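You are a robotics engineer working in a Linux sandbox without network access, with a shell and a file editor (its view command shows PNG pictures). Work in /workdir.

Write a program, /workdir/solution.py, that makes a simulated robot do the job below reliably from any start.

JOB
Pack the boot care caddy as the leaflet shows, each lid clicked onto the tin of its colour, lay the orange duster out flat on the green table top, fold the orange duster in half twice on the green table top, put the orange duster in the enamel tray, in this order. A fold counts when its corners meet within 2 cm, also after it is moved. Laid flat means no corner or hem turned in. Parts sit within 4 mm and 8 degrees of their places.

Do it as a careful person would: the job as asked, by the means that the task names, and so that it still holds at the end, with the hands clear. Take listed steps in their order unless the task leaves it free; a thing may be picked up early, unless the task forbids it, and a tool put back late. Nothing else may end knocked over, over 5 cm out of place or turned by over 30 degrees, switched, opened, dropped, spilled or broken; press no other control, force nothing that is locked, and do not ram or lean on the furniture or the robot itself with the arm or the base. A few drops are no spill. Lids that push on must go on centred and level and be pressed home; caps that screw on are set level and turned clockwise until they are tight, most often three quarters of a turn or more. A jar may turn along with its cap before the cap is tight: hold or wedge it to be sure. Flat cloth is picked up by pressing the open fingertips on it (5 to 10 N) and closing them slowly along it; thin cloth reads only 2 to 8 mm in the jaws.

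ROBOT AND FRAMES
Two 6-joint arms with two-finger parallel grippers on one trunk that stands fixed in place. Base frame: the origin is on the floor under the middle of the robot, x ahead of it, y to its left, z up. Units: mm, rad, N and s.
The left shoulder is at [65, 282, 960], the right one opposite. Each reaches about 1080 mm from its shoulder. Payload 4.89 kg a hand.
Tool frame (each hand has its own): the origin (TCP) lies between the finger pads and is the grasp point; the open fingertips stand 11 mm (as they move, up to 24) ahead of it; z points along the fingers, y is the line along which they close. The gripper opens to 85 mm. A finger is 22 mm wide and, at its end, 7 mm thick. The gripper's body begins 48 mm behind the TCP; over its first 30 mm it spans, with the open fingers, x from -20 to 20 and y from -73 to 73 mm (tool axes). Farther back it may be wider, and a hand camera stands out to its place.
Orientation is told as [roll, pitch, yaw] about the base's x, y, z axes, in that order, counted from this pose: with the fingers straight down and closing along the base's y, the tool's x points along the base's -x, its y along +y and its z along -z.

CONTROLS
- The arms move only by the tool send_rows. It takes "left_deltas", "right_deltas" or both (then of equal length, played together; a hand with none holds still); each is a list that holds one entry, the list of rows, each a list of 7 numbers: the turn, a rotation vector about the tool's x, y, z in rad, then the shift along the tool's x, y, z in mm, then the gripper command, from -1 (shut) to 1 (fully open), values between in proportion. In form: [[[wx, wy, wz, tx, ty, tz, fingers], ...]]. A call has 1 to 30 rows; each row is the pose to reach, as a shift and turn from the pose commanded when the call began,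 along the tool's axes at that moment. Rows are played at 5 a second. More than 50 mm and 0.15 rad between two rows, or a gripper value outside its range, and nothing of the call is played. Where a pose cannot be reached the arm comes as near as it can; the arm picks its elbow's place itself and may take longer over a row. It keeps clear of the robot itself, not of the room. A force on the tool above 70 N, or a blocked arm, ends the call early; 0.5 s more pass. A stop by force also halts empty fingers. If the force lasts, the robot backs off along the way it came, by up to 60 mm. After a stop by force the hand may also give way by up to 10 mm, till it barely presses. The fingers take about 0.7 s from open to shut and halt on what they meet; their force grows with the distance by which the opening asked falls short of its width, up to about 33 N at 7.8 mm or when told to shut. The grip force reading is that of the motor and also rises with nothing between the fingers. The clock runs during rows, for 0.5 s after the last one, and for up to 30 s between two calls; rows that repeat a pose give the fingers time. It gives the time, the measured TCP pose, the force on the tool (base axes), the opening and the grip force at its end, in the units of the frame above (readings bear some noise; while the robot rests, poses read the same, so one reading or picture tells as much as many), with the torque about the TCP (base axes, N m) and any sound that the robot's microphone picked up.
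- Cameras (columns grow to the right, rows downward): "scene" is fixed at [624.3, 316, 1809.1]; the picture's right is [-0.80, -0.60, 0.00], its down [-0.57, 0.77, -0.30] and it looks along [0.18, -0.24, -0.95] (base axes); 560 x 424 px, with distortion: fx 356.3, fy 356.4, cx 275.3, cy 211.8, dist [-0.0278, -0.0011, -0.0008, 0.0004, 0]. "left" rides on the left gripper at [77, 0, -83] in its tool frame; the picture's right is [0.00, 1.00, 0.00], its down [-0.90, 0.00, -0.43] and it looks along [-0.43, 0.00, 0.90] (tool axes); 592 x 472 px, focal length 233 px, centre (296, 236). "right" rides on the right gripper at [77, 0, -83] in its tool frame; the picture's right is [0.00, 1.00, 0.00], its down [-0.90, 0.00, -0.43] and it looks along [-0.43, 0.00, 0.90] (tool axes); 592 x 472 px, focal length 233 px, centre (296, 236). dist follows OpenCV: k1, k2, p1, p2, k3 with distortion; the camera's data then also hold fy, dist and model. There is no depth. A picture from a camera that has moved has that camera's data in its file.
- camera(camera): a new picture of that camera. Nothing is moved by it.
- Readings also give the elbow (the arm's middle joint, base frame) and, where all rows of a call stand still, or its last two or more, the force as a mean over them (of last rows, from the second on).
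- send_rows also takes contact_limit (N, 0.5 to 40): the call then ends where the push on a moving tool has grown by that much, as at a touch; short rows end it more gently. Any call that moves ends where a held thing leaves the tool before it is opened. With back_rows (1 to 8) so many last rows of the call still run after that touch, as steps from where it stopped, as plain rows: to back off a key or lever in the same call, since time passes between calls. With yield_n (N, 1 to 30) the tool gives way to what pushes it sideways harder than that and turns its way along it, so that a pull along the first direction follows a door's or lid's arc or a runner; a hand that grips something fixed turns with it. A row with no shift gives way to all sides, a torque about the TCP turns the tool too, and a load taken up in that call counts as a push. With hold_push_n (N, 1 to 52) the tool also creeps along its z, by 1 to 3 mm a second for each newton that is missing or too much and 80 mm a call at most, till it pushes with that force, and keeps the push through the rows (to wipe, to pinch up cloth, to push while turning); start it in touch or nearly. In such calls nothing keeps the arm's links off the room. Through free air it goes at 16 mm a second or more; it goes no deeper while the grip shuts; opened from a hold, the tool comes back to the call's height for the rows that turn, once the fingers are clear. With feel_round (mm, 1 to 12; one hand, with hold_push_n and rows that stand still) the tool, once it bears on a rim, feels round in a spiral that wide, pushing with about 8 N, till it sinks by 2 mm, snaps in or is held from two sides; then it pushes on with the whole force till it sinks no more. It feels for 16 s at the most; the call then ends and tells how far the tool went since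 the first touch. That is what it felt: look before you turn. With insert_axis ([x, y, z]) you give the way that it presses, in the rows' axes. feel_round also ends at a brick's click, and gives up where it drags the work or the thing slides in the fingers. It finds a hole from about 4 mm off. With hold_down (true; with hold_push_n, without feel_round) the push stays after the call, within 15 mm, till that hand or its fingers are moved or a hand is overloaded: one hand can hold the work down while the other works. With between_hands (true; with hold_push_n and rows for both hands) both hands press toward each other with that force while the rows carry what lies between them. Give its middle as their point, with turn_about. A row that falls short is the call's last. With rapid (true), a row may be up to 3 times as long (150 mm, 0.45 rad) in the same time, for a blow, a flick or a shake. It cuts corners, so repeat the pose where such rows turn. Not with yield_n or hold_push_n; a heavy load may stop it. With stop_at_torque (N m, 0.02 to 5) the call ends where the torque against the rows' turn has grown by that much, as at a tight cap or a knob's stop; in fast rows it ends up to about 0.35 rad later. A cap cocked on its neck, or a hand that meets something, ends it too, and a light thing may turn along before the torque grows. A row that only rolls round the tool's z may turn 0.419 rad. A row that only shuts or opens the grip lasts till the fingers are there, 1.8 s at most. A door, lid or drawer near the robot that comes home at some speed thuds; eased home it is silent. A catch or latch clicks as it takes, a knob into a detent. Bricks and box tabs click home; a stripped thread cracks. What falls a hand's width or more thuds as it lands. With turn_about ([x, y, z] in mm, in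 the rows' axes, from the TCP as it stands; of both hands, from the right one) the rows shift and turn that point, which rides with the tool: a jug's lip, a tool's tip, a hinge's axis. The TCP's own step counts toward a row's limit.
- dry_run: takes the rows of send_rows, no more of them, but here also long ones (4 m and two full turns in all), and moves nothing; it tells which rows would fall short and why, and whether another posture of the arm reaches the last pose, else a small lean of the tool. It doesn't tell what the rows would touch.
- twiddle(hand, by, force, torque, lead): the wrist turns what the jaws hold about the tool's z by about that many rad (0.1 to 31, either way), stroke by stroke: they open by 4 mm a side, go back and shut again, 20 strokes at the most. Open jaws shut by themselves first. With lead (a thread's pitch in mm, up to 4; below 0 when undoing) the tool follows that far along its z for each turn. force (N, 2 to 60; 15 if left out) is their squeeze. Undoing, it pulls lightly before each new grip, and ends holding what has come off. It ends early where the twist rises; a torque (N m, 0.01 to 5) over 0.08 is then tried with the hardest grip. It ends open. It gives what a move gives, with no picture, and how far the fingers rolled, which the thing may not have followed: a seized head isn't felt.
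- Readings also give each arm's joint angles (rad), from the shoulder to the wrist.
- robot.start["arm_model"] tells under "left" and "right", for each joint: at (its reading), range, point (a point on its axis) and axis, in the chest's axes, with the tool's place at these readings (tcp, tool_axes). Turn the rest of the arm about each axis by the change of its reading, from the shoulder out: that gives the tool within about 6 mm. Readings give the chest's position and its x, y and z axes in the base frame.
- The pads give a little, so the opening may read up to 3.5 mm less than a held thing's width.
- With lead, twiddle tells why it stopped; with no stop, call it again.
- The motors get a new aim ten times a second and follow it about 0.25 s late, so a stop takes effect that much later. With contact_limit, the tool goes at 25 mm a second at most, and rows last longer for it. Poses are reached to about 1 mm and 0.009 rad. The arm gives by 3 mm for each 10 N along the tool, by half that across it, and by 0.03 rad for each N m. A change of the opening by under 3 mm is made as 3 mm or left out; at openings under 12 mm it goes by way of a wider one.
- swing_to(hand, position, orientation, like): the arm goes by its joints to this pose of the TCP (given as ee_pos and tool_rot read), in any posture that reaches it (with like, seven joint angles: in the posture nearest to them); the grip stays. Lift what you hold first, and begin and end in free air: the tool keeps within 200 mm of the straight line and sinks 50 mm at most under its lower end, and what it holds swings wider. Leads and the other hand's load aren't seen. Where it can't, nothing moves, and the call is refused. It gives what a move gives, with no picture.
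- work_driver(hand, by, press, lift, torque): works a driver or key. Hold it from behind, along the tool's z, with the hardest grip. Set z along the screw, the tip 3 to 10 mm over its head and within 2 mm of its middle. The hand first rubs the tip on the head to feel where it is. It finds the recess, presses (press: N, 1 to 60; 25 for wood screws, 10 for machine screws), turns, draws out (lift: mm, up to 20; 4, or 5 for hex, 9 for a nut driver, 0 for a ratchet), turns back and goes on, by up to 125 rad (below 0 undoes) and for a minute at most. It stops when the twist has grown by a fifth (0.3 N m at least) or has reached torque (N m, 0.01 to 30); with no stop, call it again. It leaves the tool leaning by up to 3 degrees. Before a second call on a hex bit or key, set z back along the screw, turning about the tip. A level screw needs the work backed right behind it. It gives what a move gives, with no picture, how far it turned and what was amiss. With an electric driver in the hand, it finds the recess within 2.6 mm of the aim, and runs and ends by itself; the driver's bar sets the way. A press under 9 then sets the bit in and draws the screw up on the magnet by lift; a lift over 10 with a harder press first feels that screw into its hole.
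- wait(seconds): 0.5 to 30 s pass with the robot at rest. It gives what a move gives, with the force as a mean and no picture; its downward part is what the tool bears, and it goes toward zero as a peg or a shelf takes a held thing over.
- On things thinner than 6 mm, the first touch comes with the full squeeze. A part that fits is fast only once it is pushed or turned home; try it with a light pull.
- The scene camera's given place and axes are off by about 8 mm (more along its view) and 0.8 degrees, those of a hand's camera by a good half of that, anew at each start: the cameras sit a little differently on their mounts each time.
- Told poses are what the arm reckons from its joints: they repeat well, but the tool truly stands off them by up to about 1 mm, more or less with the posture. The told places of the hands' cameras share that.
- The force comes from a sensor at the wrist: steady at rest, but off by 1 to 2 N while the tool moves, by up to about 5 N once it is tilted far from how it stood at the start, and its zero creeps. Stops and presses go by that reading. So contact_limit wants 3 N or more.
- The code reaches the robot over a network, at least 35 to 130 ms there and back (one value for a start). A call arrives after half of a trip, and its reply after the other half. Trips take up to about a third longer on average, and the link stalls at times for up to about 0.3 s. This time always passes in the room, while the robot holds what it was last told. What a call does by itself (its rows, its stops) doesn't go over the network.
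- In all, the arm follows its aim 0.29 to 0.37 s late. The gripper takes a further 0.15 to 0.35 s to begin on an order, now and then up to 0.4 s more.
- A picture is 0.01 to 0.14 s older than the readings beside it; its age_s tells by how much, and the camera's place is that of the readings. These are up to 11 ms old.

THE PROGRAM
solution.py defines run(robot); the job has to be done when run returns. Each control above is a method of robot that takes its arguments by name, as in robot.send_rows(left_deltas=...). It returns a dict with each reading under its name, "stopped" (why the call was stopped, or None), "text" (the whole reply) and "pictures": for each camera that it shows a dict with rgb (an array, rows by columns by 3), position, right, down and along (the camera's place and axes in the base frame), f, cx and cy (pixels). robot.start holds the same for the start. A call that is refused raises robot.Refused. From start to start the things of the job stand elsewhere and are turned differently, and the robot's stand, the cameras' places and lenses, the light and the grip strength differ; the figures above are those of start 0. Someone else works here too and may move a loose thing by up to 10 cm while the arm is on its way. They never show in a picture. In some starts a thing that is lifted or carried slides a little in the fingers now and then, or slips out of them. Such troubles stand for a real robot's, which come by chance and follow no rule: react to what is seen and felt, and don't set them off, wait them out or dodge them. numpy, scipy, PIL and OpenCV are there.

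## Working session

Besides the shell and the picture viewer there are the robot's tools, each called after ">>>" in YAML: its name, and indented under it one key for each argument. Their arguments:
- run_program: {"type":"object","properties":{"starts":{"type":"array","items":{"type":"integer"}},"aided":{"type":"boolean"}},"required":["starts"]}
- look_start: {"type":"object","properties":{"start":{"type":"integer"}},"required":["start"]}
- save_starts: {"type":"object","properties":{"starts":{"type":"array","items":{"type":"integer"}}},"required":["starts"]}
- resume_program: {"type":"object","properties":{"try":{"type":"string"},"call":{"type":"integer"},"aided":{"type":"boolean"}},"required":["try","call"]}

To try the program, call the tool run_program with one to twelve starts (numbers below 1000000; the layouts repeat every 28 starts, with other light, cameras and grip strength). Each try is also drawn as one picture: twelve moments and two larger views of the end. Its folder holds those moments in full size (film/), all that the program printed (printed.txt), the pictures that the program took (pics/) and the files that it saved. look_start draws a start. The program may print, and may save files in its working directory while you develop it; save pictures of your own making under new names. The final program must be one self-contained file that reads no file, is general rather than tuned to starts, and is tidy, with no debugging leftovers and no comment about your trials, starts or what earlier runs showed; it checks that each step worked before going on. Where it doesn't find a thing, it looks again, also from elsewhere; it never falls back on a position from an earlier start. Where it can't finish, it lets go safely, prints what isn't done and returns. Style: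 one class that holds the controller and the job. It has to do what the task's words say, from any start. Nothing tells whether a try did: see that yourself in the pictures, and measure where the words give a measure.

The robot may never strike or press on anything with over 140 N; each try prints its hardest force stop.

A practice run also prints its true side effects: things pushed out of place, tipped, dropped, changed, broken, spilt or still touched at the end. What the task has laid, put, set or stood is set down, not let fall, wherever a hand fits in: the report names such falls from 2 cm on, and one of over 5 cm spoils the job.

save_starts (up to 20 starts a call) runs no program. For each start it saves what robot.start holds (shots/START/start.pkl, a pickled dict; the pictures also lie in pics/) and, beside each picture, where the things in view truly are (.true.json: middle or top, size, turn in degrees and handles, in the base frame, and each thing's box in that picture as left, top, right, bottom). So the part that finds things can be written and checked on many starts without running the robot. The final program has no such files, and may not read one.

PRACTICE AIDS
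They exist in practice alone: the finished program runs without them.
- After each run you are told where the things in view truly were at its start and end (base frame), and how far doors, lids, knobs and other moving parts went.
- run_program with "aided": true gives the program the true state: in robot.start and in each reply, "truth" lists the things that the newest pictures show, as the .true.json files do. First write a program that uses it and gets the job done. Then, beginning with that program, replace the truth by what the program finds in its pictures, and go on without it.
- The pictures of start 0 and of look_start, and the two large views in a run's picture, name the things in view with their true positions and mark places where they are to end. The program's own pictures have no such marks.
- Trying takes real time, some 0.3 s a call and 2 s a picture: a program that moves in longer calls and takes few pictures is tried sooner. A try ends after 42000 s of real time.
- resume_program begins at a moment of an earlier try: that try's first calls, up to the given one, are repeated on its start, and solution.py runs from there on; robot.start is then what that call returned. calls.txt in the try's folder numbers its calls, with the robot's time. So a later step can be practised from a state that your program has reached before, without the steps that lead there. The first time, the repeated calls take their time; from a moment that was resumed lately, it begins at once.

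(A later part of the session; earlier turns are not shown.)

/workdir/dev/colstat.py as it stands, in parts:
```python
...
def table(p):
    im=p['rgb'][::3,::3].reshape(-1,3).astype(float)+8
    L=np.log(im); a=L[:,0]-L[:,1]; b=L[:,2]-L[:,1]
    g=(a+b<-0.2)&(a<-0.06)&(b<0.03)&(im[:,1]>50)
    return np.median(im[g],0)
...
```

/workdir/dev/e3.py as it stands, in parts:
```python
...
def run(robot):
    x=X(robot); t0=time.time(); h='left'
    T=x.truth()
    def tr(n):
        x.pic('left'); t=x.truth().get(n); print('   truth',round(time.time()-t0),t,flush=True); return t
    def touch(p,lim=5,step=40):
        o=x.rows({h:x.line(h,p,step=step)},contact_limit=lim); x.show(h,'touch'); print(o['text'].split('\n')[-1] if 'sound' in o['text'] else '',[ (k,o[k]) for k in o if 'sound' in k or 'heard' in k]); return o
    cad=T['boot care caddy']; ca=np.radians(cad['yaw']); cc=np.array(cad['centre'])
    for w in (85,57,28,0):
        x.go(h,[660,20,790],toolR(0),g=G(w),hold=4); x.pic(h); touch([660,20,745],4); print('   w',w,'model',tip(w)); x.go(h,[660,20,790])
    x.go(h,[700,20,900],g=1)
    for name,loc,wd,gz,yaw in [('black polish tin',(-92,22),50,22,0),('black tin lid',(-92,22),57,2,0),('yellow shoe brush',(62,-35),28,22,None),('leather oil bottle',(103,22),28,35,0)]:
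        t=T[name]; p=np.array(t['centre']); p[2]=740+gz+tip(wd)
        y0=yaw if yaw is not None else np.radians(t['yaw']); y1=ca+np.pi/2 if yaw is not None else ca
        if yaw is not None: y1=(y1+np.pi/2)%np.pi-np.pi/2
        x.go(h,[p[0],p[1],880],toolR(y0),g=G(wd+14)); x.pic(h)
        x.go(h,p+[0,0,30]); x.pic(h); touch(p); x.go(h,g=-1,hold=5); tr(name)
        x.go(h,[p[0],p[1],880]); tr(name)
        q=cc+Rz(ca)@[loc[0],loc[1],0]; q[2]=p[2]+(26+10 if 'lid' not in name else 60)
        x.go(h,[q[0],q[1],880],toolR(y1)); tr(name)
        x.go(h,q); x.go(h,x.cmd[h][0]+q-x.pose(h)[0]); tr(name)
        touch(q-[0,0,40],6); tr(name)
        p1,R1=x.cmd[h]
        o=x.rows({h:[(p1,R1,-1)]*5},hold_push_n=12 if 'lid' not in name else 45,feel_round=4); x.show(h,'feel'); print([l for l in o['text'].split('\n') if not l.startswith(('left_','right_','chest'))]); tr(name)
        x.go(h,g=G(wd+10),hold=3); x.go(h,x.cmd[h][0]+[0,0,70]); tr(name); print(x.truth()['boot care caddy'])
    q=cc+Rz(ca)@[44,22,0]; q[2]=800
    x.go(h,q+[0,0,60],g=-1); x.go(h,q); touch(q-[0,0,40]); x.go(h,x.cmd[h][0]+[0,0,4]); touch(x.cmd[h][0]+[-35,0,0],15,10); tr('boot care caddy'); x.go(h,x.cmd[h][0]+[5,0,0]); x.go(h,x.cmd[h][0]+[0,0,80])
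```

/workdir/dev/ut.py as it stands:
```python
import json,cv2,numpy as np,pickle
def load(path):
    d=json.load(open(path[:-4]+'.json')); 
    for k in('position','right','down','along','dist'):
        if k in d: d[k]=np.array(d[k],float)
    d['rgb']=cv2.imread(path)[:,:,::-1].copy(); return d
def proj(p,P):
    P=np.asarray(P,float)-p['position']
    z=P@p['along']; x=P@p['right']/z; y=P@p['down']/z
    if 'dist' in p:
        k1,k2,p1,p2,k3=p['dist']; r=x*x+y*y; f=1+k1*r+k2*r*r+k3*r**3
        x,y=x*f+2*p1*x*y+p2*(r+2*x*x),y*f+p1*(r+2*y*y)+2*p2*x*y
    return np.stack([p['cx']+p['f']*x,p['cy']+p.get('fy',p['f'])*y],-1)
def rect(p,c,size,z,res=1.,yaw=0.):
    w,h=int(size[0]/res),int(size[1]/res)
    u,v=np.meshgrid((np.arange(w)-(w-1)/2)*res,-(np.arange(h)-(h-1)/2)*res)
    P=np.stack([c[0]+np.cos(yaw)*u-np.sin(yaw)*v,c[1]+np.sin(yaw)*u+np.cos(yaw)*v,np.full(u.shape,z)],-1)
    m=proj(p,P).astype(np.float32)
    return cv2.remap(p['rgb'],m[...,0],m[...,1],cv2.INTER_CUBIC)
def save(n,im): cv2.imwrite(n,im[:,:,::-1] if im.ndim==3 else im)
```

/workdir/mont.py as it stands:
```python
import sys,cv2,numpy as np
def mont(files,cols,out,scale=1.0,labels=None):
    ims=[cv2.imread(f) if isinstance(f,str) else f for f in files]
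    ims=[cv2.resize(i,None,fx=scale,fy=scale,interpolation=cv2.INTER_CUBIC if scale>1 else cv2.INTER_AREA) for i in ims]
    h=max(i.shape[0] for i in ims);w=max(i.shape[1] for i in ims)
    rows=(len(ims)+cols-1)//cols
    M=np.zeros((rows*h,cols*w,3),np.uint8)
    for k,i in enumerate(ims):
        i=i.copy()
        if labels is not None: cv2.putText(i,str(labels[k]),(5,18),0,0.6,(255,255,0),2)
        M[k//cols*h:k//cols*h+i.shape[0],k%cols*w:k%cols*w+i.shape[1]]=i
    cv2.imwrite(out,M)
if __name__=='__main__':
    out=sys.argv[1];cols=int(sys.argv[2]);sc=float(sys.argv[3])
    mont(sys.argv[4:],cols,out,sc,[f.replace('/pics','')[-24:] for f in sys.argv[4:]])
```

View /workdir/v/a.png

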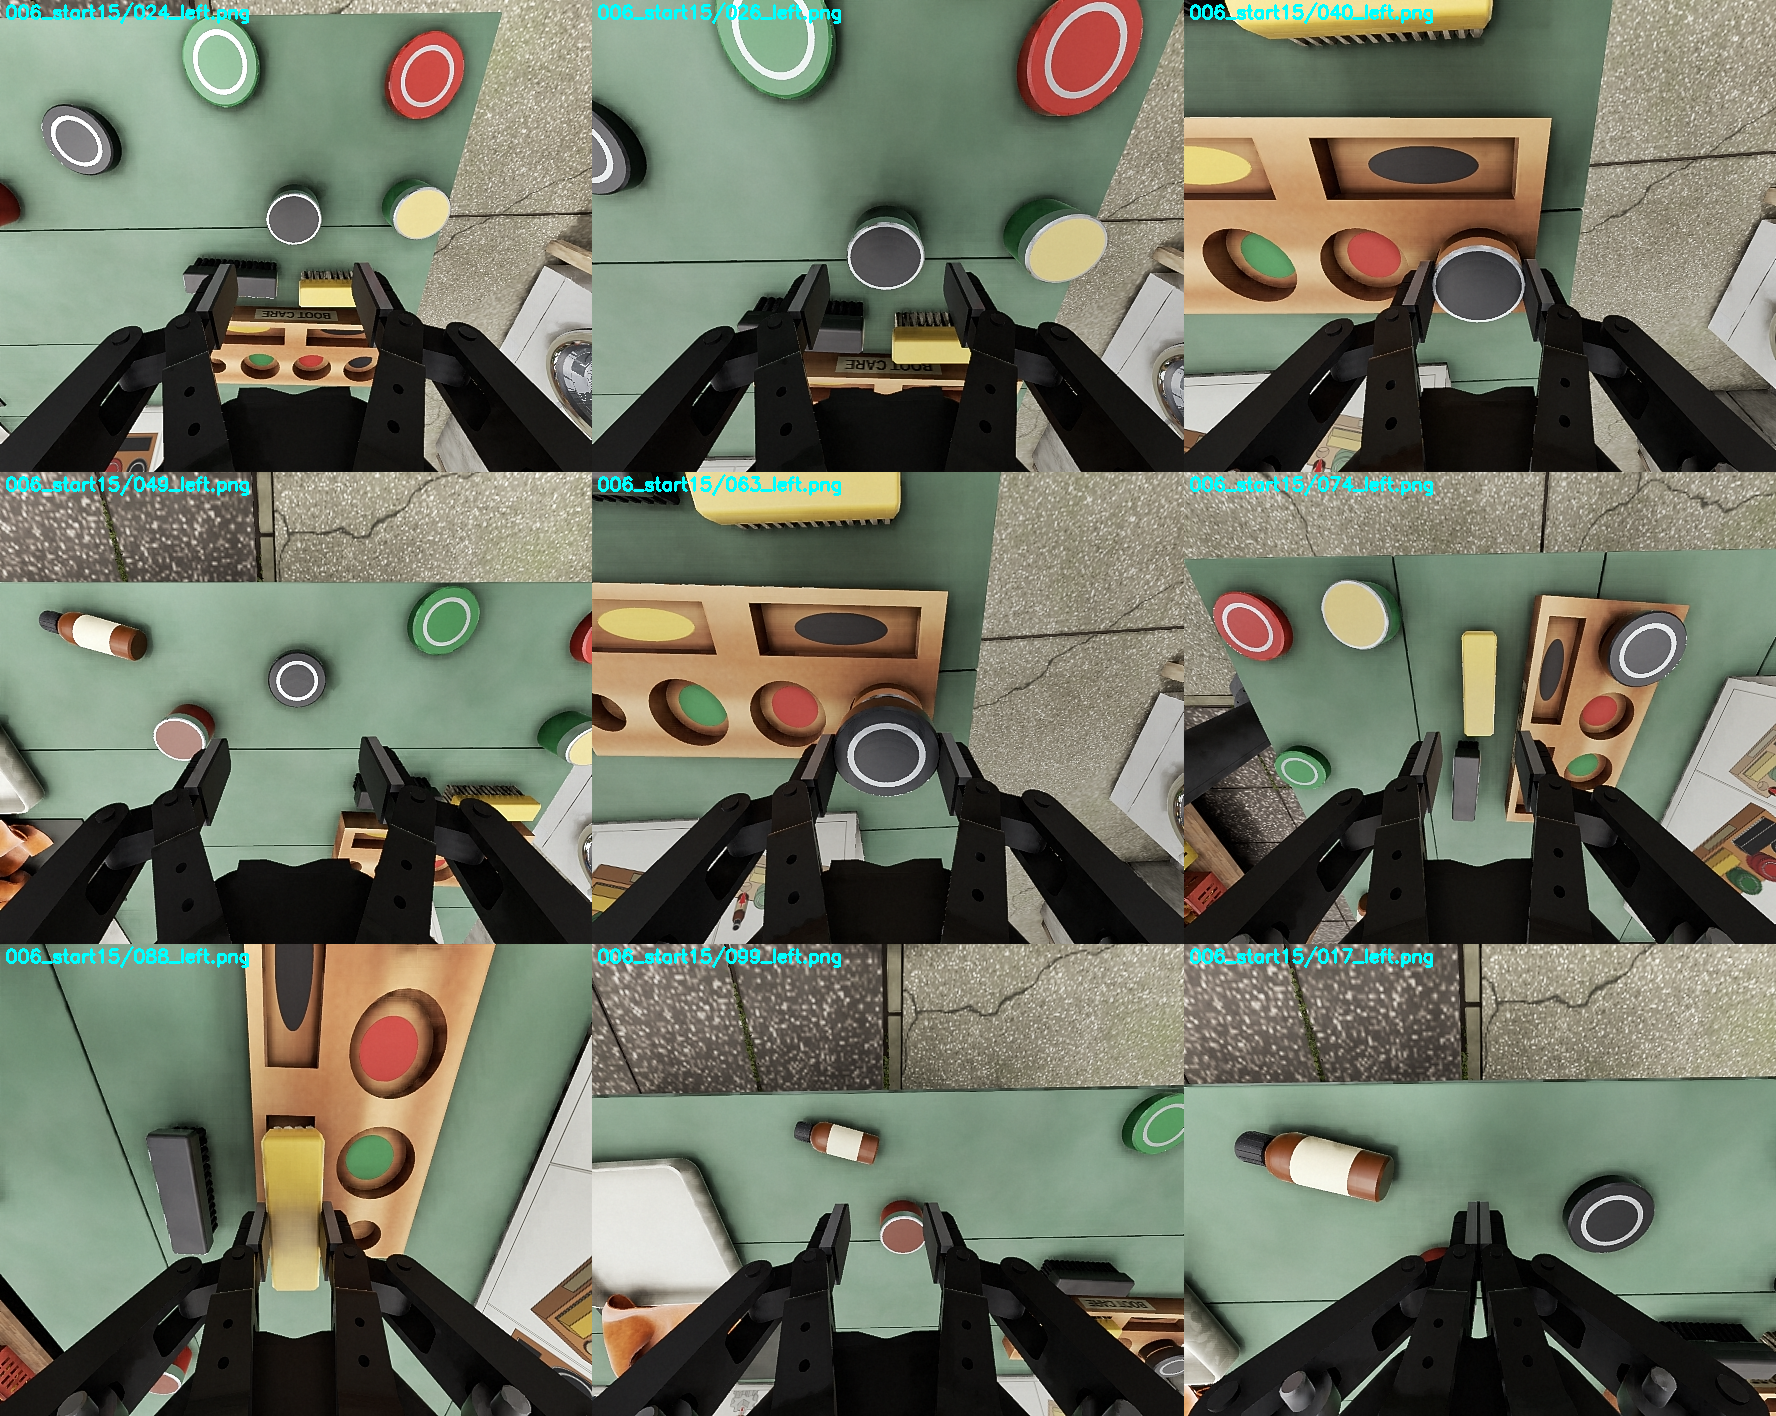

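```bash
cd /workdir; mkdir -p src; cat > src/a_head.py <<'EOF'
"""Packs the boot care caddy, then flattens and folds the duster and lays it in the tray."""
import itertools
from types import SimpleNamespace

import cv2
import numpy as np
from scipy import ndimage
from scipy.optimize import least_squares
from scipy.spatial.transform import Rotation

TABLE = 740.0
UP = np.array([0.0, 0.0, 1.0])
DOWNWARD = np.diag([-1.0, 1.0, -1.0])
SIDE = {"left": 1, "right": -1}
LENS = np.array([77.0, 0.0, -83.0])

# Half length, half width and height of each shape, whose frame sits in the middle of its foot.
SIZE = {"caddy": (125, 58, 26), "tin": (25, 25, 34), "lid": (28.5, 28.5, 12),
        "brush": (48, 14, 34), "bottle": (14, 14, 75)}
# Where the foot of each part belongs in the caddy's frame, in the order of the leaflet.
SEATS = {"black tin": (-92, 22, 12), "red tin": (-24, 22, 12), "green tin": (44, 22, 12),
         "black lid": (-92, 22, 38), "red lid": (-24, 22, 38), "green lid": (44, 22, 38),
         "black brush": (-62, -35, 12), "yellow brush": (62, -35, 12), "oil bottle": (103, 22, 12)}
# The bottle's outline as radius and height, from its foot to the top of its cap.
BOTTLE = np.array([(0, 0), (14, 0), (14, 15), (14, 46), (14, 52), (9, 61), (9, 75), (0, 75)], float)


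def unit(v):
    return v / np.maximum(np.linalg.norm(v, axis=-1, keepdims=True), 1e-9)


def turn(vector):
    return Rotation.from_rotvec(vector).as_matrix()


def spin(angle):
    return turn(angle * UP)


def wrap(angle):
    return (angle + np.pi) % (2 * np.pi) - np.pi


def heading(v):
    return np.arctan2(v[1], v[0])


def ramp(x, low, high):
    return np.clip((x - low) / (high - low), 0, 1)


def at(xy, z):
    return np.array([xy[0], xy[1], z], float)


def shape_of(name):
    return name.split()[-1]


def circle(radius, z, count, centre=(0, 0)):
    """Points on a level circle, with their tangents."""
    angles = (np.arange(count) + 0.5) * 2 * np.pi / count
    out = np.stack([np.cos(angles), np.sin(angles), 0 * angles], 1)
    return at(centre, z) + radius * out, np.cross(UP, out)


def stretch(a, b, count):
    """Points along a straight edge, short of its ends, with their tangents."""
    a, b = np.asarray(a, float), np.asarray(b, float)
    share = (np.arange(count)[:, None] + 1) / (count + 1)
    return a + share * (b - a), np.tile(unit(b - a), (count, 1))


def rectangle(half_x, half_y, z, gap, centre=(0, 0)):
    """The four sides of a level rectangle, counter-clockwise."""
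    corners = [at(centre, z) + (sx * half_x, sy * half_y, 0) for sx, sy in ((-1, -1), (1, -1), (1, 1), (-1, 1))]
    return [stretch(a, b, max(4, int(np.linalg.norm(b - a) / gap)))
            for a, b in zip(corners, corners[1:] + corners[:1])]


def distance_to(shape, points):
    """Signed distance from points, given in a shape's frame, to its bounding solid."""
    half_x, half_y, height = SIZE[shape]
    if half_x == half_y:
        radius = np.interp(points[..., 2], *BOTTLE[4:7].T[::-1]) if shape == "bottle" else half_x
        sides = [np.hypot(points[..., 0], points[..., 1]) - radius]
    else:
        sides = [abs(points[..., 0]) - half_x, abs(points[..., 1]) - half_y]
    sides = np.stack(sides + [abs(points[..., 2] - height / 2) - height / 2])
    return np.linalg.norm(np.maximum(sides, 0), axis=0) + np.minimum(sides.max(0), 0)


def outline(shape, eye):
    """Edges of a shape as seen from eye: points, tangents and whether they brighten outward."""
    edges = []
    if shape == "lid":
        edges = [(*circle(17.2, 12, 36), 1), (*circle(20.7, 12, 36), -1)]
    elif shape == "tin":
        points, tangents = circle(25, 34, 40)
        far = np.sum(np.cross(tangents, UP) * (eye - points), 1) < 0
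        edges = [(*circle(22.5, 34, 48), 1), (points[far], tangents[far], -1)]
    elif shape == "brush":
        for top, low in zip(rectangle(47.6, 13.6, 33.3, 4), rectangle(48, 14, 20, 4)):
            facing = np.cross(top[1][0], UP) @ (eye - top[0][0]) > 0
            edges += [(*top, 0)] if not facing else [(low[0][::2], low[1][::2], 0)]
    elif shape == "caddy":
        for top, low in zip(rectangle(125, 58, 26, 6), rectangle(125, 58, 0, 12)):
            facing = np.cross(top[1][0], UP) @ (eye - top[0][0]) > 0
            edges += [(*top, 0)] + [(*low, 0)] * int(facing)
        for name, seat in SEATS.items():
            if shape_of(name) == "brush":
                edges += [(*side, 0) for side in rectangle(49, 14.75, 26, 6, seat)]
            elif shape_of(name) != "lid":
                radius = SIZE[shape_of(name)][0] + 0.75
                edges += [(*circle(radius, 26, int(radius * 1.2), seat), 0)]
    else:
        rim, tangents = circle(1, 0, 28)
        facing = []
        for (r0, z0), (r1, z1) in zip(BOTTLE, BOTTLE[1:]):
            facing.append((z1 - z0) * (rim @ eye - r0) - (r1 - r0) * (eye[2] - z0) > 0)
            limb = (r0 + (r1 - r0) * (eye[2] - z0) / (z1 - z0)) / np.hypot(*eye[:2]) if z1 > z0 else 2
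            for side in (-1, 1) if abs(limb) < 1 else ():
                out = spin(heading(eye) + side * np.arccos(limb))[:, 0]
                edges += [(*stretch(r0 * out + z0 * UP, r1 * out + z1 * UP, int((z1 - z0) / 3)), 0)]
        for (r, z), below, above in zip(BOTTLE[1:], facing, facing[1:]):
            shown = (below != above) | (below & (z in (15, 46, 61)))
            edges += [((r * rim + z * UP)[shown], tangents[shown], 0)]
    points, tangents = (np.concatenate([edge[k] for edge in edges]) for k in (0, 1))
    return points, tangents, np.concatenate([np.full(len(edge[0]), edge[2]) for edge in edges])


def fingertip(width):
    """How far the fingertips stand ahead of the TCP at this opening."""
    return np.sqrt(57.0 ** 2 - (width / 2 - 5) ** 2) - 31.9


def hand_hulls(width):
    """Corners of convex pieces that together cover the gripper, in the tool frame."""
    tip, half = fingertip(width), width / 2
    pieces = [[(11, half, tip), (11, half + 7, tip), (11, half, tip - 38), (11, half + 11, tip - 33)],
              [(14, half + 2, tip - 38), (14, half + 24, tip - 33), (20, half, tip - 46),
               (20, 8, -58), (14, half + 30, tip - 52), (14, max(half + 31, 50), -62)]]
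    hulls = [np.array([(sx * x, side * y, z) for x, y, z in piece for sx in (-1, 1)], float)
             for piece in pieces for side in (-1, 1)]
    return hulls + [np.array(list(itertools.product((-30, 30), (-36, 36), (-70, -54))), float)]


class Job:
    """The controller and the job."""

EOF
cat > src/c_vision.py <<'EOF'
    # ---------------------------------------------------------------- pictures

    def prepare(self, camera, picture):
        """Turns a picture into a view, with its colours measured against the green of the table."""
        rgb = cv2.GaussianBlur(np.asarray(picture["rgb"], np.float32), (0, 0), 0.7) + 8
        sample = rgb[::3, ::3].reshape(-1, 3)
        red, blue = (np.log(sample[:, k] / sample[:, 1]) for k in (0, 2))
        green = (red + blue < -0.2) & (red < -0.06) & (blue < 0.03) & (sample[:, 1] > 50)
        if green.sum() > 300:
            self.table_colour[camera] = np.median(sample[green], 0)
        image = (rgb / self.table_colour.get(camera, (120, 150, 125))).astype(np.float32)
        log = np.log(image)
        view = SimpleNamespace(
            camera=camera, image=image, lens=picture,
            tone=np.dstack([log[..., 0] - log[..., 1], log[..., 2] - log[..., 1], log[..., 1]]),
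            slopes=[cv2.Sobel(image, cv2.CV_32F, 1 - k, k, scale=1 / 8) for k in (0, 1)],
            hands={hand: (*self.pose(hand), self.width(hand)) for hand in SIDE})
        self.aim(view)
        return view

    def camera_pose(self, view, mount):
        axes = np.array([view.lens[key] for key in ("right", "down", "along")], float).T
        return np.array(view.lens["position"], float) + axes @ mount[:3], axes @ turn(mount[3:])

    def aim(self, view):
        """Places a view's camera by what is known of its mount, and masks its own gripper."""
        view.eye, view.axes = self.camera_pose(view, self.mount.get(view.camera, np.zeros(6)))
        hidden = np.zeros(view.image.shape[:2], np.uint8)
        if view.camera in SIDE:
            position, axes, width = view.hands[view.camera]
            for hull in hand_hulls(width):
                pixels = self.project(view, position + hull @ axes.T)
                cv2.fillConvexPoly(hidden, cv2.convexHull(pixels.round().astype(np.int32)), 1)
            margin = 9 if view.camera in self.mount else 25
            hidden = cv2.dilate(hidden, cv2.getStructuringElement(cv2.MORPH_ELLIPSE, (margin, margin)))
        hidden[:2] = hidden[-2:] = hidden[:, :2] = hidden[:, -2:] = 1
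        view.free = 1 - hidden.astype(np.float32)

    def project(self, view, points, camera=None):
        eye, axes = camera or (view.eye, view.axes)
        local = (points - eye) @ axes
        depth = np.maximum(local[..., 2], 5)
        x, y = np.clip(local[..., 0] / depth, -9, 9), np.clip(local[..., 1] / depth, -9, 9)
        lens = view.lens
        if "dist" in lens:
            k1, k2, p1, p2, k3 = lens["dist"]
            r = np.minimum(x * x + y * y, 2)
            gain = 1 + r * (k1 + r * (k2 + r * k3))
            x, y = (x * gain + 2 * p1 * x * y + p2 * (r + 2 * x * x),
                    y * gain + 2 * p2 * x * y + p1 * (r + 2 * y * y))
        return np.stack([lens["cx"] + lens["f"] * x, lens["cy"] + lens.get("fy", lens["f"]) * y], -1) - 0.5

    @staticmethod
    def sample(image, pixels):
        grid = pixels.reshape(-1, pixels.shape[-2], 2).astype(np.float32)
        values = cv2.remap(image, grid, None, cv2.INTER_LINEAR)
        return values.reshape(pixels.shape[:-1] + image.shape[2:])

    @staticmethod
    def grid(centre, reach, step):
        """Level places around a centre, indexed by x and then y."""
        offsets = np.arange(-int(reach / step), int(reach / step) + 1) * step
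        return np.stack(np.meshgrid(centre[0] + offsets, centre[1] + offsets, indexing="ij"), -1)

    def plan_view(self, view, places, z, image=None):
        """What a view shows at these places on the level z, and where it shows anything."""
        pixels = self.project(view, np.dstack([places, np.full(places.shape[:2], z)]))
        return self.sample(view.tone if image is None else image, pixels), self.sample(view.free, pixels) > 0.99

    @staticmethod
    def likeness(tone, colour):
        """From 0 to 1, how well tones fit a named colour."""
        red, blue, light = tone[..., 0], tone[..., 1], tone[..., 2]
        tests = {
            "table": lambda: ramp(red, 0.11, 0.05) * ramp(red, -0.25, -0.15) * ramp(abs(blue), 0.16, 0.09),
            "green": lambda: ramp(red, 0.07, 0.0),
            "red": lambda: ramp(red, 0.22, 0.3) * ramp(blue, -0.06, 0.03),
            "black": lambda: (ramp(red, 0.04, 0.09) * ramp(blue, 0.03, 0.08) * ramp(red - blue, 0.2, 0.1)
                              * ramp(light, 0.15, 0.0)),
            "yellow": lambda: ramp(red, 0.08, 0.14) * ramp(red, 0.5, 0.4) * ramp(red - blue, 0.08, 0.16)
                              * ramp(light, -0.15, 0.05),
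            "orange": lambda: ramp(red, 0.25, 0.38) * ramp(blue, 0.08, -0.02),
            "brown": lambda: ramp(red, 0.3, 0.45) * ramp(light, 0.1, -0.1),
            "white": lambda: ramp(red, 0.05, 0.1) * ramp(blue, -0.02, 0.05) * ramp(light, -0.05, 0.1)}
        return tests[colour]()

    # ---------------------------------------------------------------- fitting shapes to edges

    def in_sight(self, view, points, others):
        """Which points lie in the picture, with neither the gripper nor one of the others before them."""
        shown = self.sample(view.free, self.project(view, points)) > 0.99
        rays = points + unit(view.eye - points) * np.arange(4, 100, 4)[:, None, None]
        for name, (position, axes) in others.items():
            shown &= distance_to(shape_of(name), (rays - position) @ axes).min(0) > 1.5
        return shown

    def contrast(self, view, pixels, normals, signs):
        """Strength of the picture's edge across the normals."""
        slope = sum(self.sample(view.slopes[k], pixels) * normals[:, k, None] for k in (0, 1))
        return np.where(signs == 0, np.linalg.norm(slope, axis=-1), 1.7 * signs * slope[..., 2])

    def fit(self, view, shape, pose, freedoms, others=None):
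        """Fits a shape's pose to a view. Each freedom is the largest shift and turn searched along it."""
        position, axes = pose
        freedoms = np.array(freedoms, float)
        for reach in (None, None, 3.0, 2.0, 2.0):
            local, tangents, signs = outline(shape, (view.eye - position) @ axes)
            shown = self.in_sight(view, position + local @ axes.T, others or {})
            if shown.sum() < 14 or shown.mean() < 0.2:
                return None
            local, tangents, signs = local[shown], tangents[shown], signs[shown]
            arms = local @ axes.T
            pixels = self.project(view, position + arms)
            along = unit(self.project(view, position + arms + tangents @ axes.T) - pixels)
            normals = np.stack([-along[:, 1], along[:, 0]], 1)
            motions = np.array([freedom[:3] + np.cross(freedom[3:], arms) for freedom in freedoms])
            if reach is None:
                trials = np.array(list(itertools.product(np.linspace(-1, 1, 9), repeat=len(freedoms))))
                moved = self.project(view, position + arms + np.tensordot(trials, motions, 1))
                merit = np.sqrt(ramp(self.contrast(view, moved, normals, signs), 0.02, 0.3)).mean(1)
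                change = trials[np.argmax(merit - 0.004 * (trials ** 2).sum(1))] @ freedoms
                freedoms = freedoms / 2.5
            else:
                steps = np.arange(-reach - 0.5, reach + 0.75, 0.5)
                profile = self.contrast(view, pixels + steps[:, None, None] * normals, normals, signs)
                peak = (profile[1:-1] >= profile[:-2]) & (profile[1:-1] > profile[2:])
                best = 1 + np.argmax(peak * profile[1:-1] * np.exp(-(steps[1:-1, None] / reach) ** 2), 0)
                before, top, after = (profile[best + k, np.arange(len(best))] for k in (-1, 0, 1))
                offsets = steps[best] + np.clip(0.25 * (after - before) / (2 * top - before - after + 1e-9), -1, 1)
                trust = ramp(top, 0.025, 0.12) * peak.any(0)
                rates = np.sum((self.project(view, position + arms + motions) - pixels) * normals, -1).T
                amounts = np.zeros(len(freedoms))
                for _ in range(6):
                    weights = trust / (1 + ((offsets - rates @ amounts) / 0.6) ** 2)
                    amounts = np.linalg.solve(rates.T * weights @ rates + 0.02 * np.eye(len(amounts)),
                                              rates.T * weights @ offsets)
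                change = amounts @ freedoms
            position, axes = position + change[:3], turn(change[3:]) @ axes
        agree = ramp(top, 0.025, 0.06) * peak.any(0) * ramp(abs(offsets - rates @ amounts), 1.6, 0.8)
        return SimpleNamespace(pose=(position, axes), support=agree.mean(), shown=shown.mean(), view=view,
                               local=local, normals=normals, pixels=pixels + offsets[:, None] * normals,
                               trust=trust)

    @staticmethod
    def level_freedoms(shape, reach):
        half_x, half_y, _ = SIZE[shape]
        freedoms = [(reach, 0, 0, 0, 0, 0), (0, reach, 0, 0, 0, 0)]
        return freedoms + [(0, 0, 0, 0, 0, reach / half_x)] * (half_x != half_y)

    def colour_match(self, view, name, pose, others):
        """How well the colours where a thing is thought to be are its own."""
        colour, shape = name.split()
        eye = (view.eye - pose[0]) @ pose[1]
        if shape == "caddy":
            patches = [("orange", stretch((-120, -12, 26), (120, -12, 26), 20)[0])]
        elif shape == "lid":
            patches = [(colour, np.concatenate([circle(radius, 12, 12)[0] for radius in (6, 12, 25)]))]
        elif shape == "tin":
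            patches = [(colour.replace("green", "yellow"), np.concatenate([circle(r, 34, 12)[0] for r in (7, 16)]))]
        elif shape == "brush":
            patches = [(colour, np.concatenate([side[0] for side in rectangle(42, 7, 34, 7)]))]
        else:
            near = [spin(heading(eye) + angle)[:, 0] for angle in np.linspace(-0.8, 0.8, 7)]
            patches = [("black", circle(5, 75, 8)[0]), ("brown", 12.5 * np.array(near) + 54 * UP)]
        matches = []
        for colour, local in patches:
            points = pose[0] + local @ pose[1].T
            shown = self.in_sight(view, points, others)
            tones = self.sample(view.tone, self.project(view, points))
            matches.append(self.likeness(tones, colour)[shown].mean() if shown.any() else 0)
        return min(matches)

    # ---------------------------------------------------------------- finding things

    @staticmethod
    def peaks(score, floor, count, spacing):
        spots = np.argwhere((score == ndimage.maximum_filter(score, spacing)) & (score > floor))
        return sorted(map(tuple, spots), key=lambda spot: -score[spot])[:count]

    def guess_rings(self, view, shape, centre, reach):
        """Likely places of the white ring of a lid or the bright rim of a tin."""
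        radius, step = {"lid": 19.0, "tin": 23.7}[shape], 1.5
        places = self.grid(centre, reach, step)
        blue, shown = self.plan_view(view, places, TABLE + SIZE[shape][2], np.ascontiguousarray(view.image[..., 2]))
        blue[~shown] = np.nan
        ridges = []
        for out in circle(1, 0, 20)[0]:
            inner, ring, outer = (np.roll(blue, tuple(np.round(-out[:2] * (radius + k) / step).astype(int)), (0, 1))
                                  for k in (-4.5, 0, 4.5))
            ridges.append(np.nan_to_num(ramp(ring - np.maximum(inner, outer), 0, 0.15), nan=0.25))
        score = cv2.GaussianBlur(np.mean(ridges, 0), (0, 0), 0.6)
        return [(score[spot], at(places[spot], TABLE), 0.0) for spot in self.peaks(score, 0.4, 8, 21)]

    def guess_blocks(self, view, name, centre, reach):
        """Likely places and headings of the caddy or a brush, by the colour of its top."""
        colour, shape = name.split()
        half_x, half_y, height = SIZE[shape]
        step, border = (5, 25) if shape == "caddy" else (3, 12)
        places = self.grid(centre, reach, step)
        tone, shown = self.plan_view(view, places, TABLE + height)
        inside = self.likeness(tone, "orange" if shape == "caddy" else colour)
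        around = self.likeness(tone, "table") / 2 + (1 - inside) / 2
        inside, around = (np.where(shown, layer, 0.4).astype(np.float32) for layer in (inside, around))
        offsets = self.grid((0, 0), np.hypot(half_x, half_y) + border, step)
        yaws, scores = np.arange(0, np.pi, np.pi / 24), []
        for yaw in yaws:
            beyond = (abs(offsets @ spin(yaw)[:2, :2]) - (half_x, half_y)).max(-1)
            core, rim = beyond < 0, (beyond > 2) & (beyond < border)
            scores.append(cv2.filter2D(inside, -1, core / core.sum()) * cv2.filter2D(around, -1, rim / rim.sum()))
        score, best = np.max(scores, 0), np.argmax(scores, 0)
        return [(score[spot], at(places[spot], TABLE), yaws[best[spot]]) for spot in self.peaks(score, 0.25, 4, 11)]

    def guess_bottles(self, view, centre, reach):
        """Likely places of the bottle: a small black cap over a brown shoulder."""
        places = self.grid(centre, reach, 2)
        cap, shoulder, body = (self.plan_view(view, places, TABLE + z)[0] for z in (70, 52, 25))
        black, brown = self.likeness(cap, "black"), self.likeness(shoulder, "brown")
        score = ((cv2.blur(black, (7, 7)) - 0.7 * cv2.blur(black, (19, 19))) * np.sqrt(abs(cv2.blur(brown, (13, 13))))
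                 * (1 - cv2.blur(self.likeness(body, "table"), (9, 9))))
        return [(score[spot], at(places[spot], TABLE), 0.0) for spot in self.peaks(score, 0.04, 5, 11)]

    def detect(self, view, names, centre, reach):
        """Looks in a view for these things standing on the table; gives the fit of each one found."""
        found = {}
        for _, group in itertools.groupby(names, lambda name: name[-3:] if name[-3:] in ("tin", "lid") else name):
            group = list(group)
            shape = shape_of(group[0])
            others = {name: pose for name, pose in self.things.items() if name not in names}
            others.update({name: fit.pose for name, fit in found.items()})
            if shape in ("tin", "lid"):
                guesses = self.guess_rings(view, shape, centre, reach)
            elif shape == "bottle":
                guesses = self.guess_bottles(view, centre, reach)
            else:
                guesses = self.guess_blocks(view, group[0], centre, reach)
            for (_, place, yaw), flip in itertools.product(guesses, (0, np.pi) if shape == "caddy" else (0,)):
                if any(distance_to(shape_of(name), (place + 6 * UP - pose[0]) @ pose[1]) < 5
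                       for name, pose in others.items() if shape != "caddy"):
                    continue
                freedoms = self.level_freedoms(shape, {"caddy": 12, "brush": 9, "bottle": 8}.get(shape, 3))
                fit = self.fit(view, shape, (place, spin(yaw + flip)), freedoms, others)
                for name in group if fit else ():
                    match = self.colour_match(view, name, fit.pose, others)
                    merit = fit.support * min(1, match + 0.3) * min(1, fit.shown + 0.5)
                    if match > 0.35 and merit > max(0.5, found[name].merit if name in found else 0):
                        found[name] = SimpleNamespace(merit=merit, **vars(fit))
        return found

EOF
cat > dev/off.py <<'EOF'
import sys,json,pickle,glob,time,numpy as np,cv2
sys.path.insert(0,'/workdir/dev'); sys.path.insert(0,'/workdir')
from ut import load
from mont import mont
np.set_printoptions(precision=2,suppress=True,linewidth=200)
src=''.join(open(f).read() for f in sorted(glob.glob('/workdir/src/[a-y]_*.py')))
exec(compile(src,'sol','exec'),globals())
NAMES={'boot care caddy':'wooden caddy','black polish tin':'black tin','red polish tin':'red tin','green polish tin':'green tin','black tin lid':'black lid','red tin lid':'red lid','green tin lid':'green lid','black shoe brush':'black brush','yellow shoe brush':'yellow brush','leather oil bottle':'oil bottle'}
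def truth(s):
    T={}
    for c in ['scene','left','right']:
        for t in json.load(open(f'/workdir/shots/{s}/pics/000_{c}.true.json'))['things']: T[NAMES.get(t['name'],t['name'])]=t
    return T
CAM=np.array([[0,1,0],[-0.9024,0,-0.4309],[-0.4309,0,0.9024]]).T
def blank():
    j=Job.__new__(Job); j.table_colour={}; j.mount={}; j.things={}; return j
def getview(j,path,width=85):
    p=load(path); cam=path[:-4].split('_')[-1]
    A=np.array([p['right'],p['down'],p['along']]).T; R=A@CAM.T; pos=p['position']-R@LENS
    j.pose=lambda h:(pos,R); j.width=lambda h:width
    return j.prepare(cam,p)
def draw(j,view,fits,scale=1,mask=True):
    im=np.ascontiguousarray(np.asarray(view.lens['rgb'])[:,:,::-1]); im=cv2.resize(im,None,fx=scale,fy=scale,interpolation=cv2.INTER_CUBIC)
    if mask:
        cs,_=cv2.findContours(cv2.resize((view.free<.5).astype(np.uint8),None,fx=scale,fy=scale),cv2.RETR_LIST,cv2.CHAIN_APPROX_SIMPLE); cv2.drawContours(im,cs,-1,(255,0,255),1)
    for n,f in fits.items():
        if f is None: continue
        px=(j.project(view,f.pose[0]+f.local@f.pose[1].T)+.5)*scale-.5
        for q in px: cv2.circle(im,tuple(np.round(q*16).astype(int)),8,(255,255,0),-1,cv2.LINE_AA,4)
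        cv2.putText(im,f'{n} {f.support:.2f}',tuple((px.mean(0)+[-30,-15*scale]).astype(int)),0,.4,(0,0,255),1)
    return im
EOF
cat > dev/t1.py <<'EOF'
from off import *
ims=[];L=[]
for s in map(int,sys.argv[1:]):
    j=blank(); T=truth(s); v=getview(j,f'shots/{s}/pics/000_left.png'); t0=time.time()
    c=np.mean([T[n]['centre'] for n in SEATS],0)
    f=j.detect(v,['wooden caddy'],c,450)
    for n in f: j.things[n]=f[n].pose
    f.update(j.detect(v,list(SEATS),c,380))
    out=[]
    for n in ['wooden caddy']+list(SEATS):
        P=at(T[n]['centre'],740+SIZE[shape_of(n)][2]); vis=j.in_sight(v,P[None],{})[0]
        if n in f:
            e=np.linalg.norm(f[n].pose[0][:2]-P[:2]); dy=np.degrees(wrap((heading(f[n].pose[1][:,0])-np.radians(T[n]['yaw']))*(2 if 'brush' in n else 1)))
            bad=e>15 or (n.split()[1] in('brush','caddy') and abs(dy)>12)
            out.append(f"{'BAD' if bad else ''}{e:3.0f}/{f[n].merit:.2f}")
        else: out.append('  MISS  ' if vis else '   --   ')
    print(f'{s:4}',*out,f'{time.time()-t0:.1f}s'); ims.append(draw(j,v,f)); L.append(s)
mont(ims[:6],3,'v/a.png',1,L)
EOF
python3 dev/t1.py $(seq 0 28) 44 1012
```

```text
   0   3/1.00   2/0.93   2/0.82   MISS     1/0.98   5/0.99   3/0.99   6/1.00   4/0.94    --    1.1s
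   1   3/0.98   5/0.88   5/0.80   MISS     5/0.94   5/0.98   5/0.90   4/0.74   4/0.96    --    0.9s
   2   MISS     7/0.89   5/0.85   MISS     3/0.99  10/0.99   4/0.99   9/0.55    --      4/0.75 0.8s
   3   2/0.97   1/0.92   2/0.79    --      2/0.95   0/0.99   1/0.99 BAD  5/0.51    --       --    0.9s
   4   6/0.90   2/0.75   1/0.62   MISS     3/0.71   1/0.69   1/0.74  15/0.69   6/0.99   3/0.74 1.0s
   5 BAD 22/0.51  12/0.58 BAD 17/0.69 BAD378/0.66   9/0.76   8/0.76   7/0.79 BAD 22/0.71 BAD 17/0.82    --    0.9s
   6   5/0.92   4/0.70    --       --      4/0.87   3/0.87   3/0.91  10/0.77   4/1.00   5/0.90 1.0s
   7   9/0.96   7/0.68    --       --      7/0.69   6/0.75   7/0.81    --       --      MISS   0.8s
   8  14/0.73   6/0.79   9/0.77   MISS     4/0.95   7/0.95   5/0.93   4/0.71    --       --    0.8s
   9   8/0.92   4/0.61   3/0.59   MISS     3/0.76   6/0.73   4/0.75  10/0.67   7/0.96   4/0.77 0.9s
  10   4/0.98   2/0.81   1/0.84   MISS     1/0.86   1/0.97   1/0.96   6/0.72   3/0.96   1/0.71 0.8s
  11   9/0.84    --      5/0.97   MISS     3/1.00   3/1.00   2/1.00   3/0.72    --     10/0.93 0.9s
  12   4/0.96   3/0.90   1/0.84   MISS     3/0.97   3/0.90   2/0.95   6/0.79    --      2/0.85 0.9s
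  13   2/0.96   4/0.88   3/0.80   MISS     7/1.00   7/0.99    --      6/0.89    --      6/0.92 0.9s
  14 BAD  4/0.65   0/0.80   4/0.70 BAD196/0.57   3/0.93   3/0.94   5/0.95   6/0.67   3/0.93   4/0.84 0.8s
  15   9/0.91   6/0.85   3/0.90   MISS     2/0.98   5/0.94   3/0.96   6/0.86   8/0.97   0/0.78 0.8s
  16   2/1.00   3/1.00    --      2/0.92   3/1.00   3/0.88   3/1.00   5/0.85   2/0.96   2/0.90 0.9s
  17   3/0.96   6/0.67    --      7/0.63   5/0.89   5/0.96   5/0.97   3/0.74   5/0.78    --    0.9s
  18   4/0.89  10/0.85   5/0.84   3/0.64   5/0.98   3/0.98   4/0.99   9/0.58   3/0.98   6/0.92 0.9s
  19   MISS     4/0.73    --      MISS     4/0.97   2/0.98   4/0.99   7/0.86   4/1.00   5/0.73 0.9s
  20   1/0.83   2/0.73   4/0.86 BAD348/0.70   2/0.96   2/0.92   2/0.98   4/0.77 BAD213/0.76   2/0.88 0.9s
  21   9/0.95   7/0.73  11/0.74   6/0.62  10/0.95   9/0.98   7/0.92   9/0.88 BAD551/0.52    --    0.9s
  22  10/0.97   9/0.86   8/0.81   MISS    10/1.00  11/1.00  10/0.99  10/0.85  11/1.00    --    0.9s
  23   6/0.97   6/0.90   5/0.82   MISS     4/0.98   7/1.00   6/1.00   4/0.83   7/0.91   3/0.85 0.9s
  24   6/0.89   4/0.81   8/0.77   MISS     2/0.99   1/0.97   1/0.99   MISS     4/0.92    --    0.9s
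  25 BAD 44/0.64    --      5/0.79   5/0.86   3/0.98   4/0.99   6/0.99   8/0.70    --       --    0.8s
  26   2/0.86    --      2/1.00    --      3/1.00    --      4/0.97   1/0.74  10/0.87    --    0.8s
  27   7/0.83   2/0.88   5/0.84   MISS     4/0.99   6/0.95   5/0.96 BAD  9/0.78   MISS      --    0.8s
  28   1/0.98   2/0.96   6/0.91   1/0.65   3/1.00   1/1.00   1/1.00    --      1/0.99    --    1.0s
  44   3/0.61   9/1.00  11/0.80  11/0.89  11/0.98    --      8/1.00   7/0.78   9/0.81    --    0.9s
1012  10/0.95  10/0.66  11/0.66   MISS    10/0.91  12/0.80  10/0.88   8/0.61    --     10/0.73 0.9s
```

View /workdir/v/a.png

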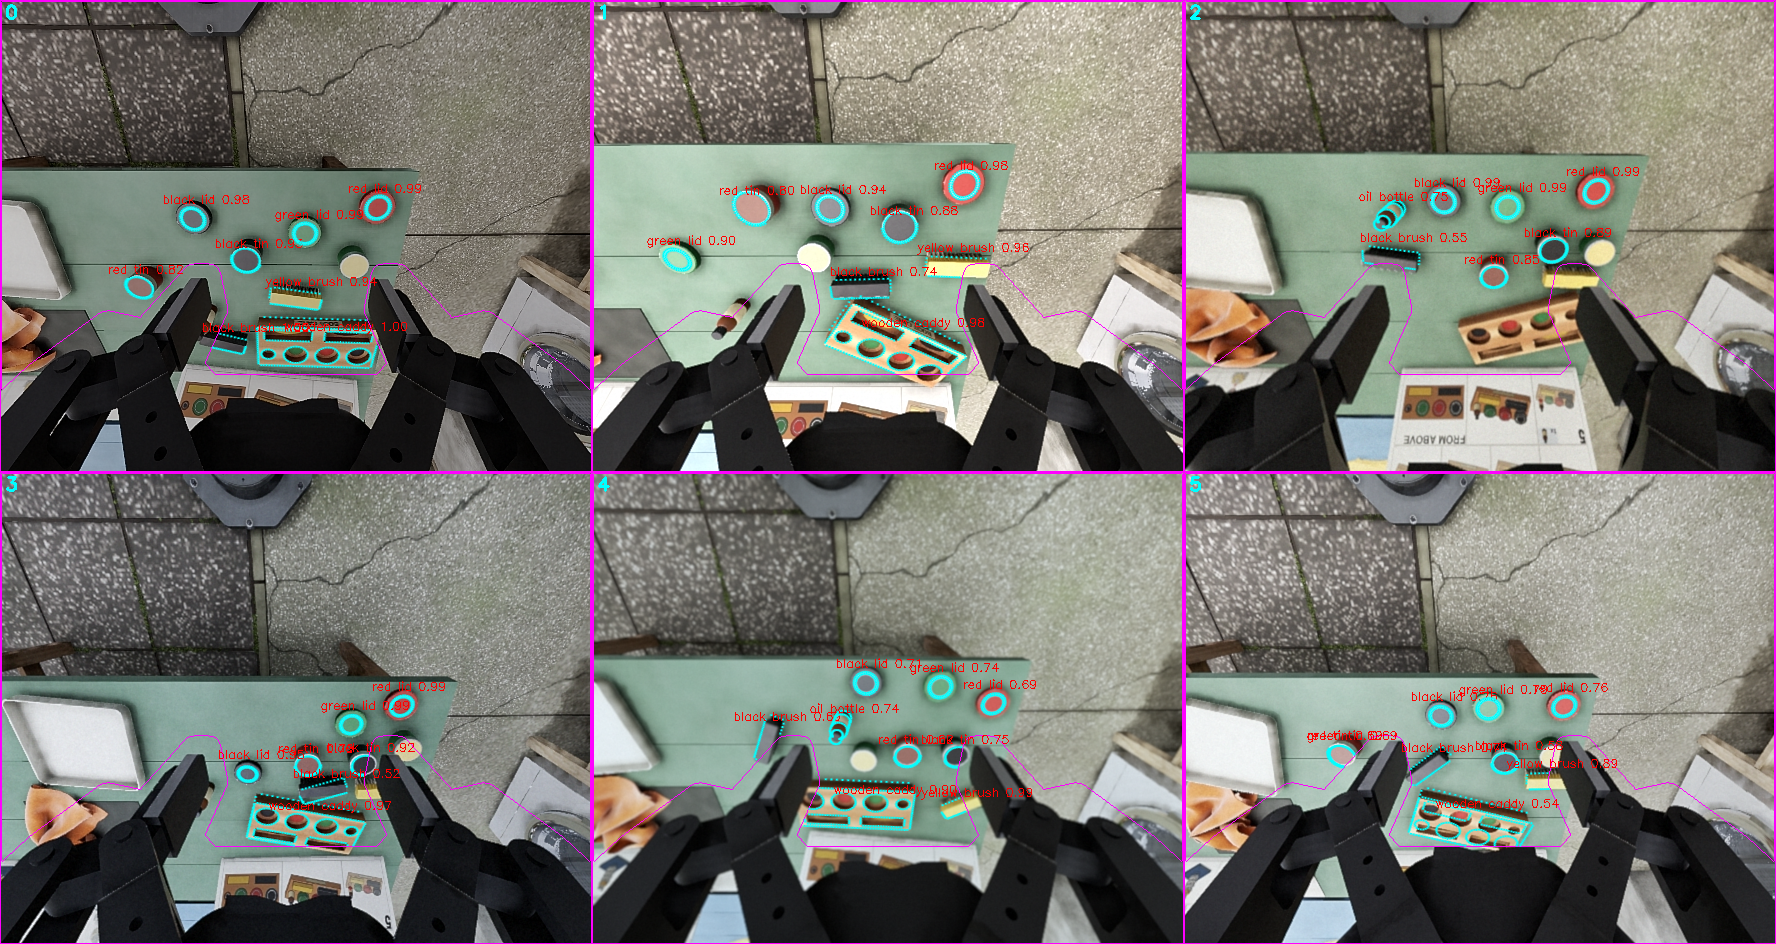

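```bash
cd /workdir; cat > dev/t2.py <<'EOF'
from off import *
ims=[];L=[]
name=sys.argv[1]
for s in map(int,sys.argv[2:]):
    j=blank(); T=truth(s); v=getview(j,f'shots/{s}/pics/000_left.png')
    q=j.project(v,at(T[name]['centre'],765)[None])[0].astype(int); r=30
    im=np.pad(v.lens['rgb'],((r,r),(r,r),(0,0)))[q[1]:q[1]+2*r,q[0]:q[0]+2*r,::-1]
    ims.append(im);L.append(s)
mont(ims,8,'v/a.png',3.5,L)
EOF
python3 dev/t2.py "green tin" 0 1 2 4 6 8 9 10 11 12 13 14 15 16 17 18 19 20 21 22 23 24 27 1012
```

```text
(no output)
```

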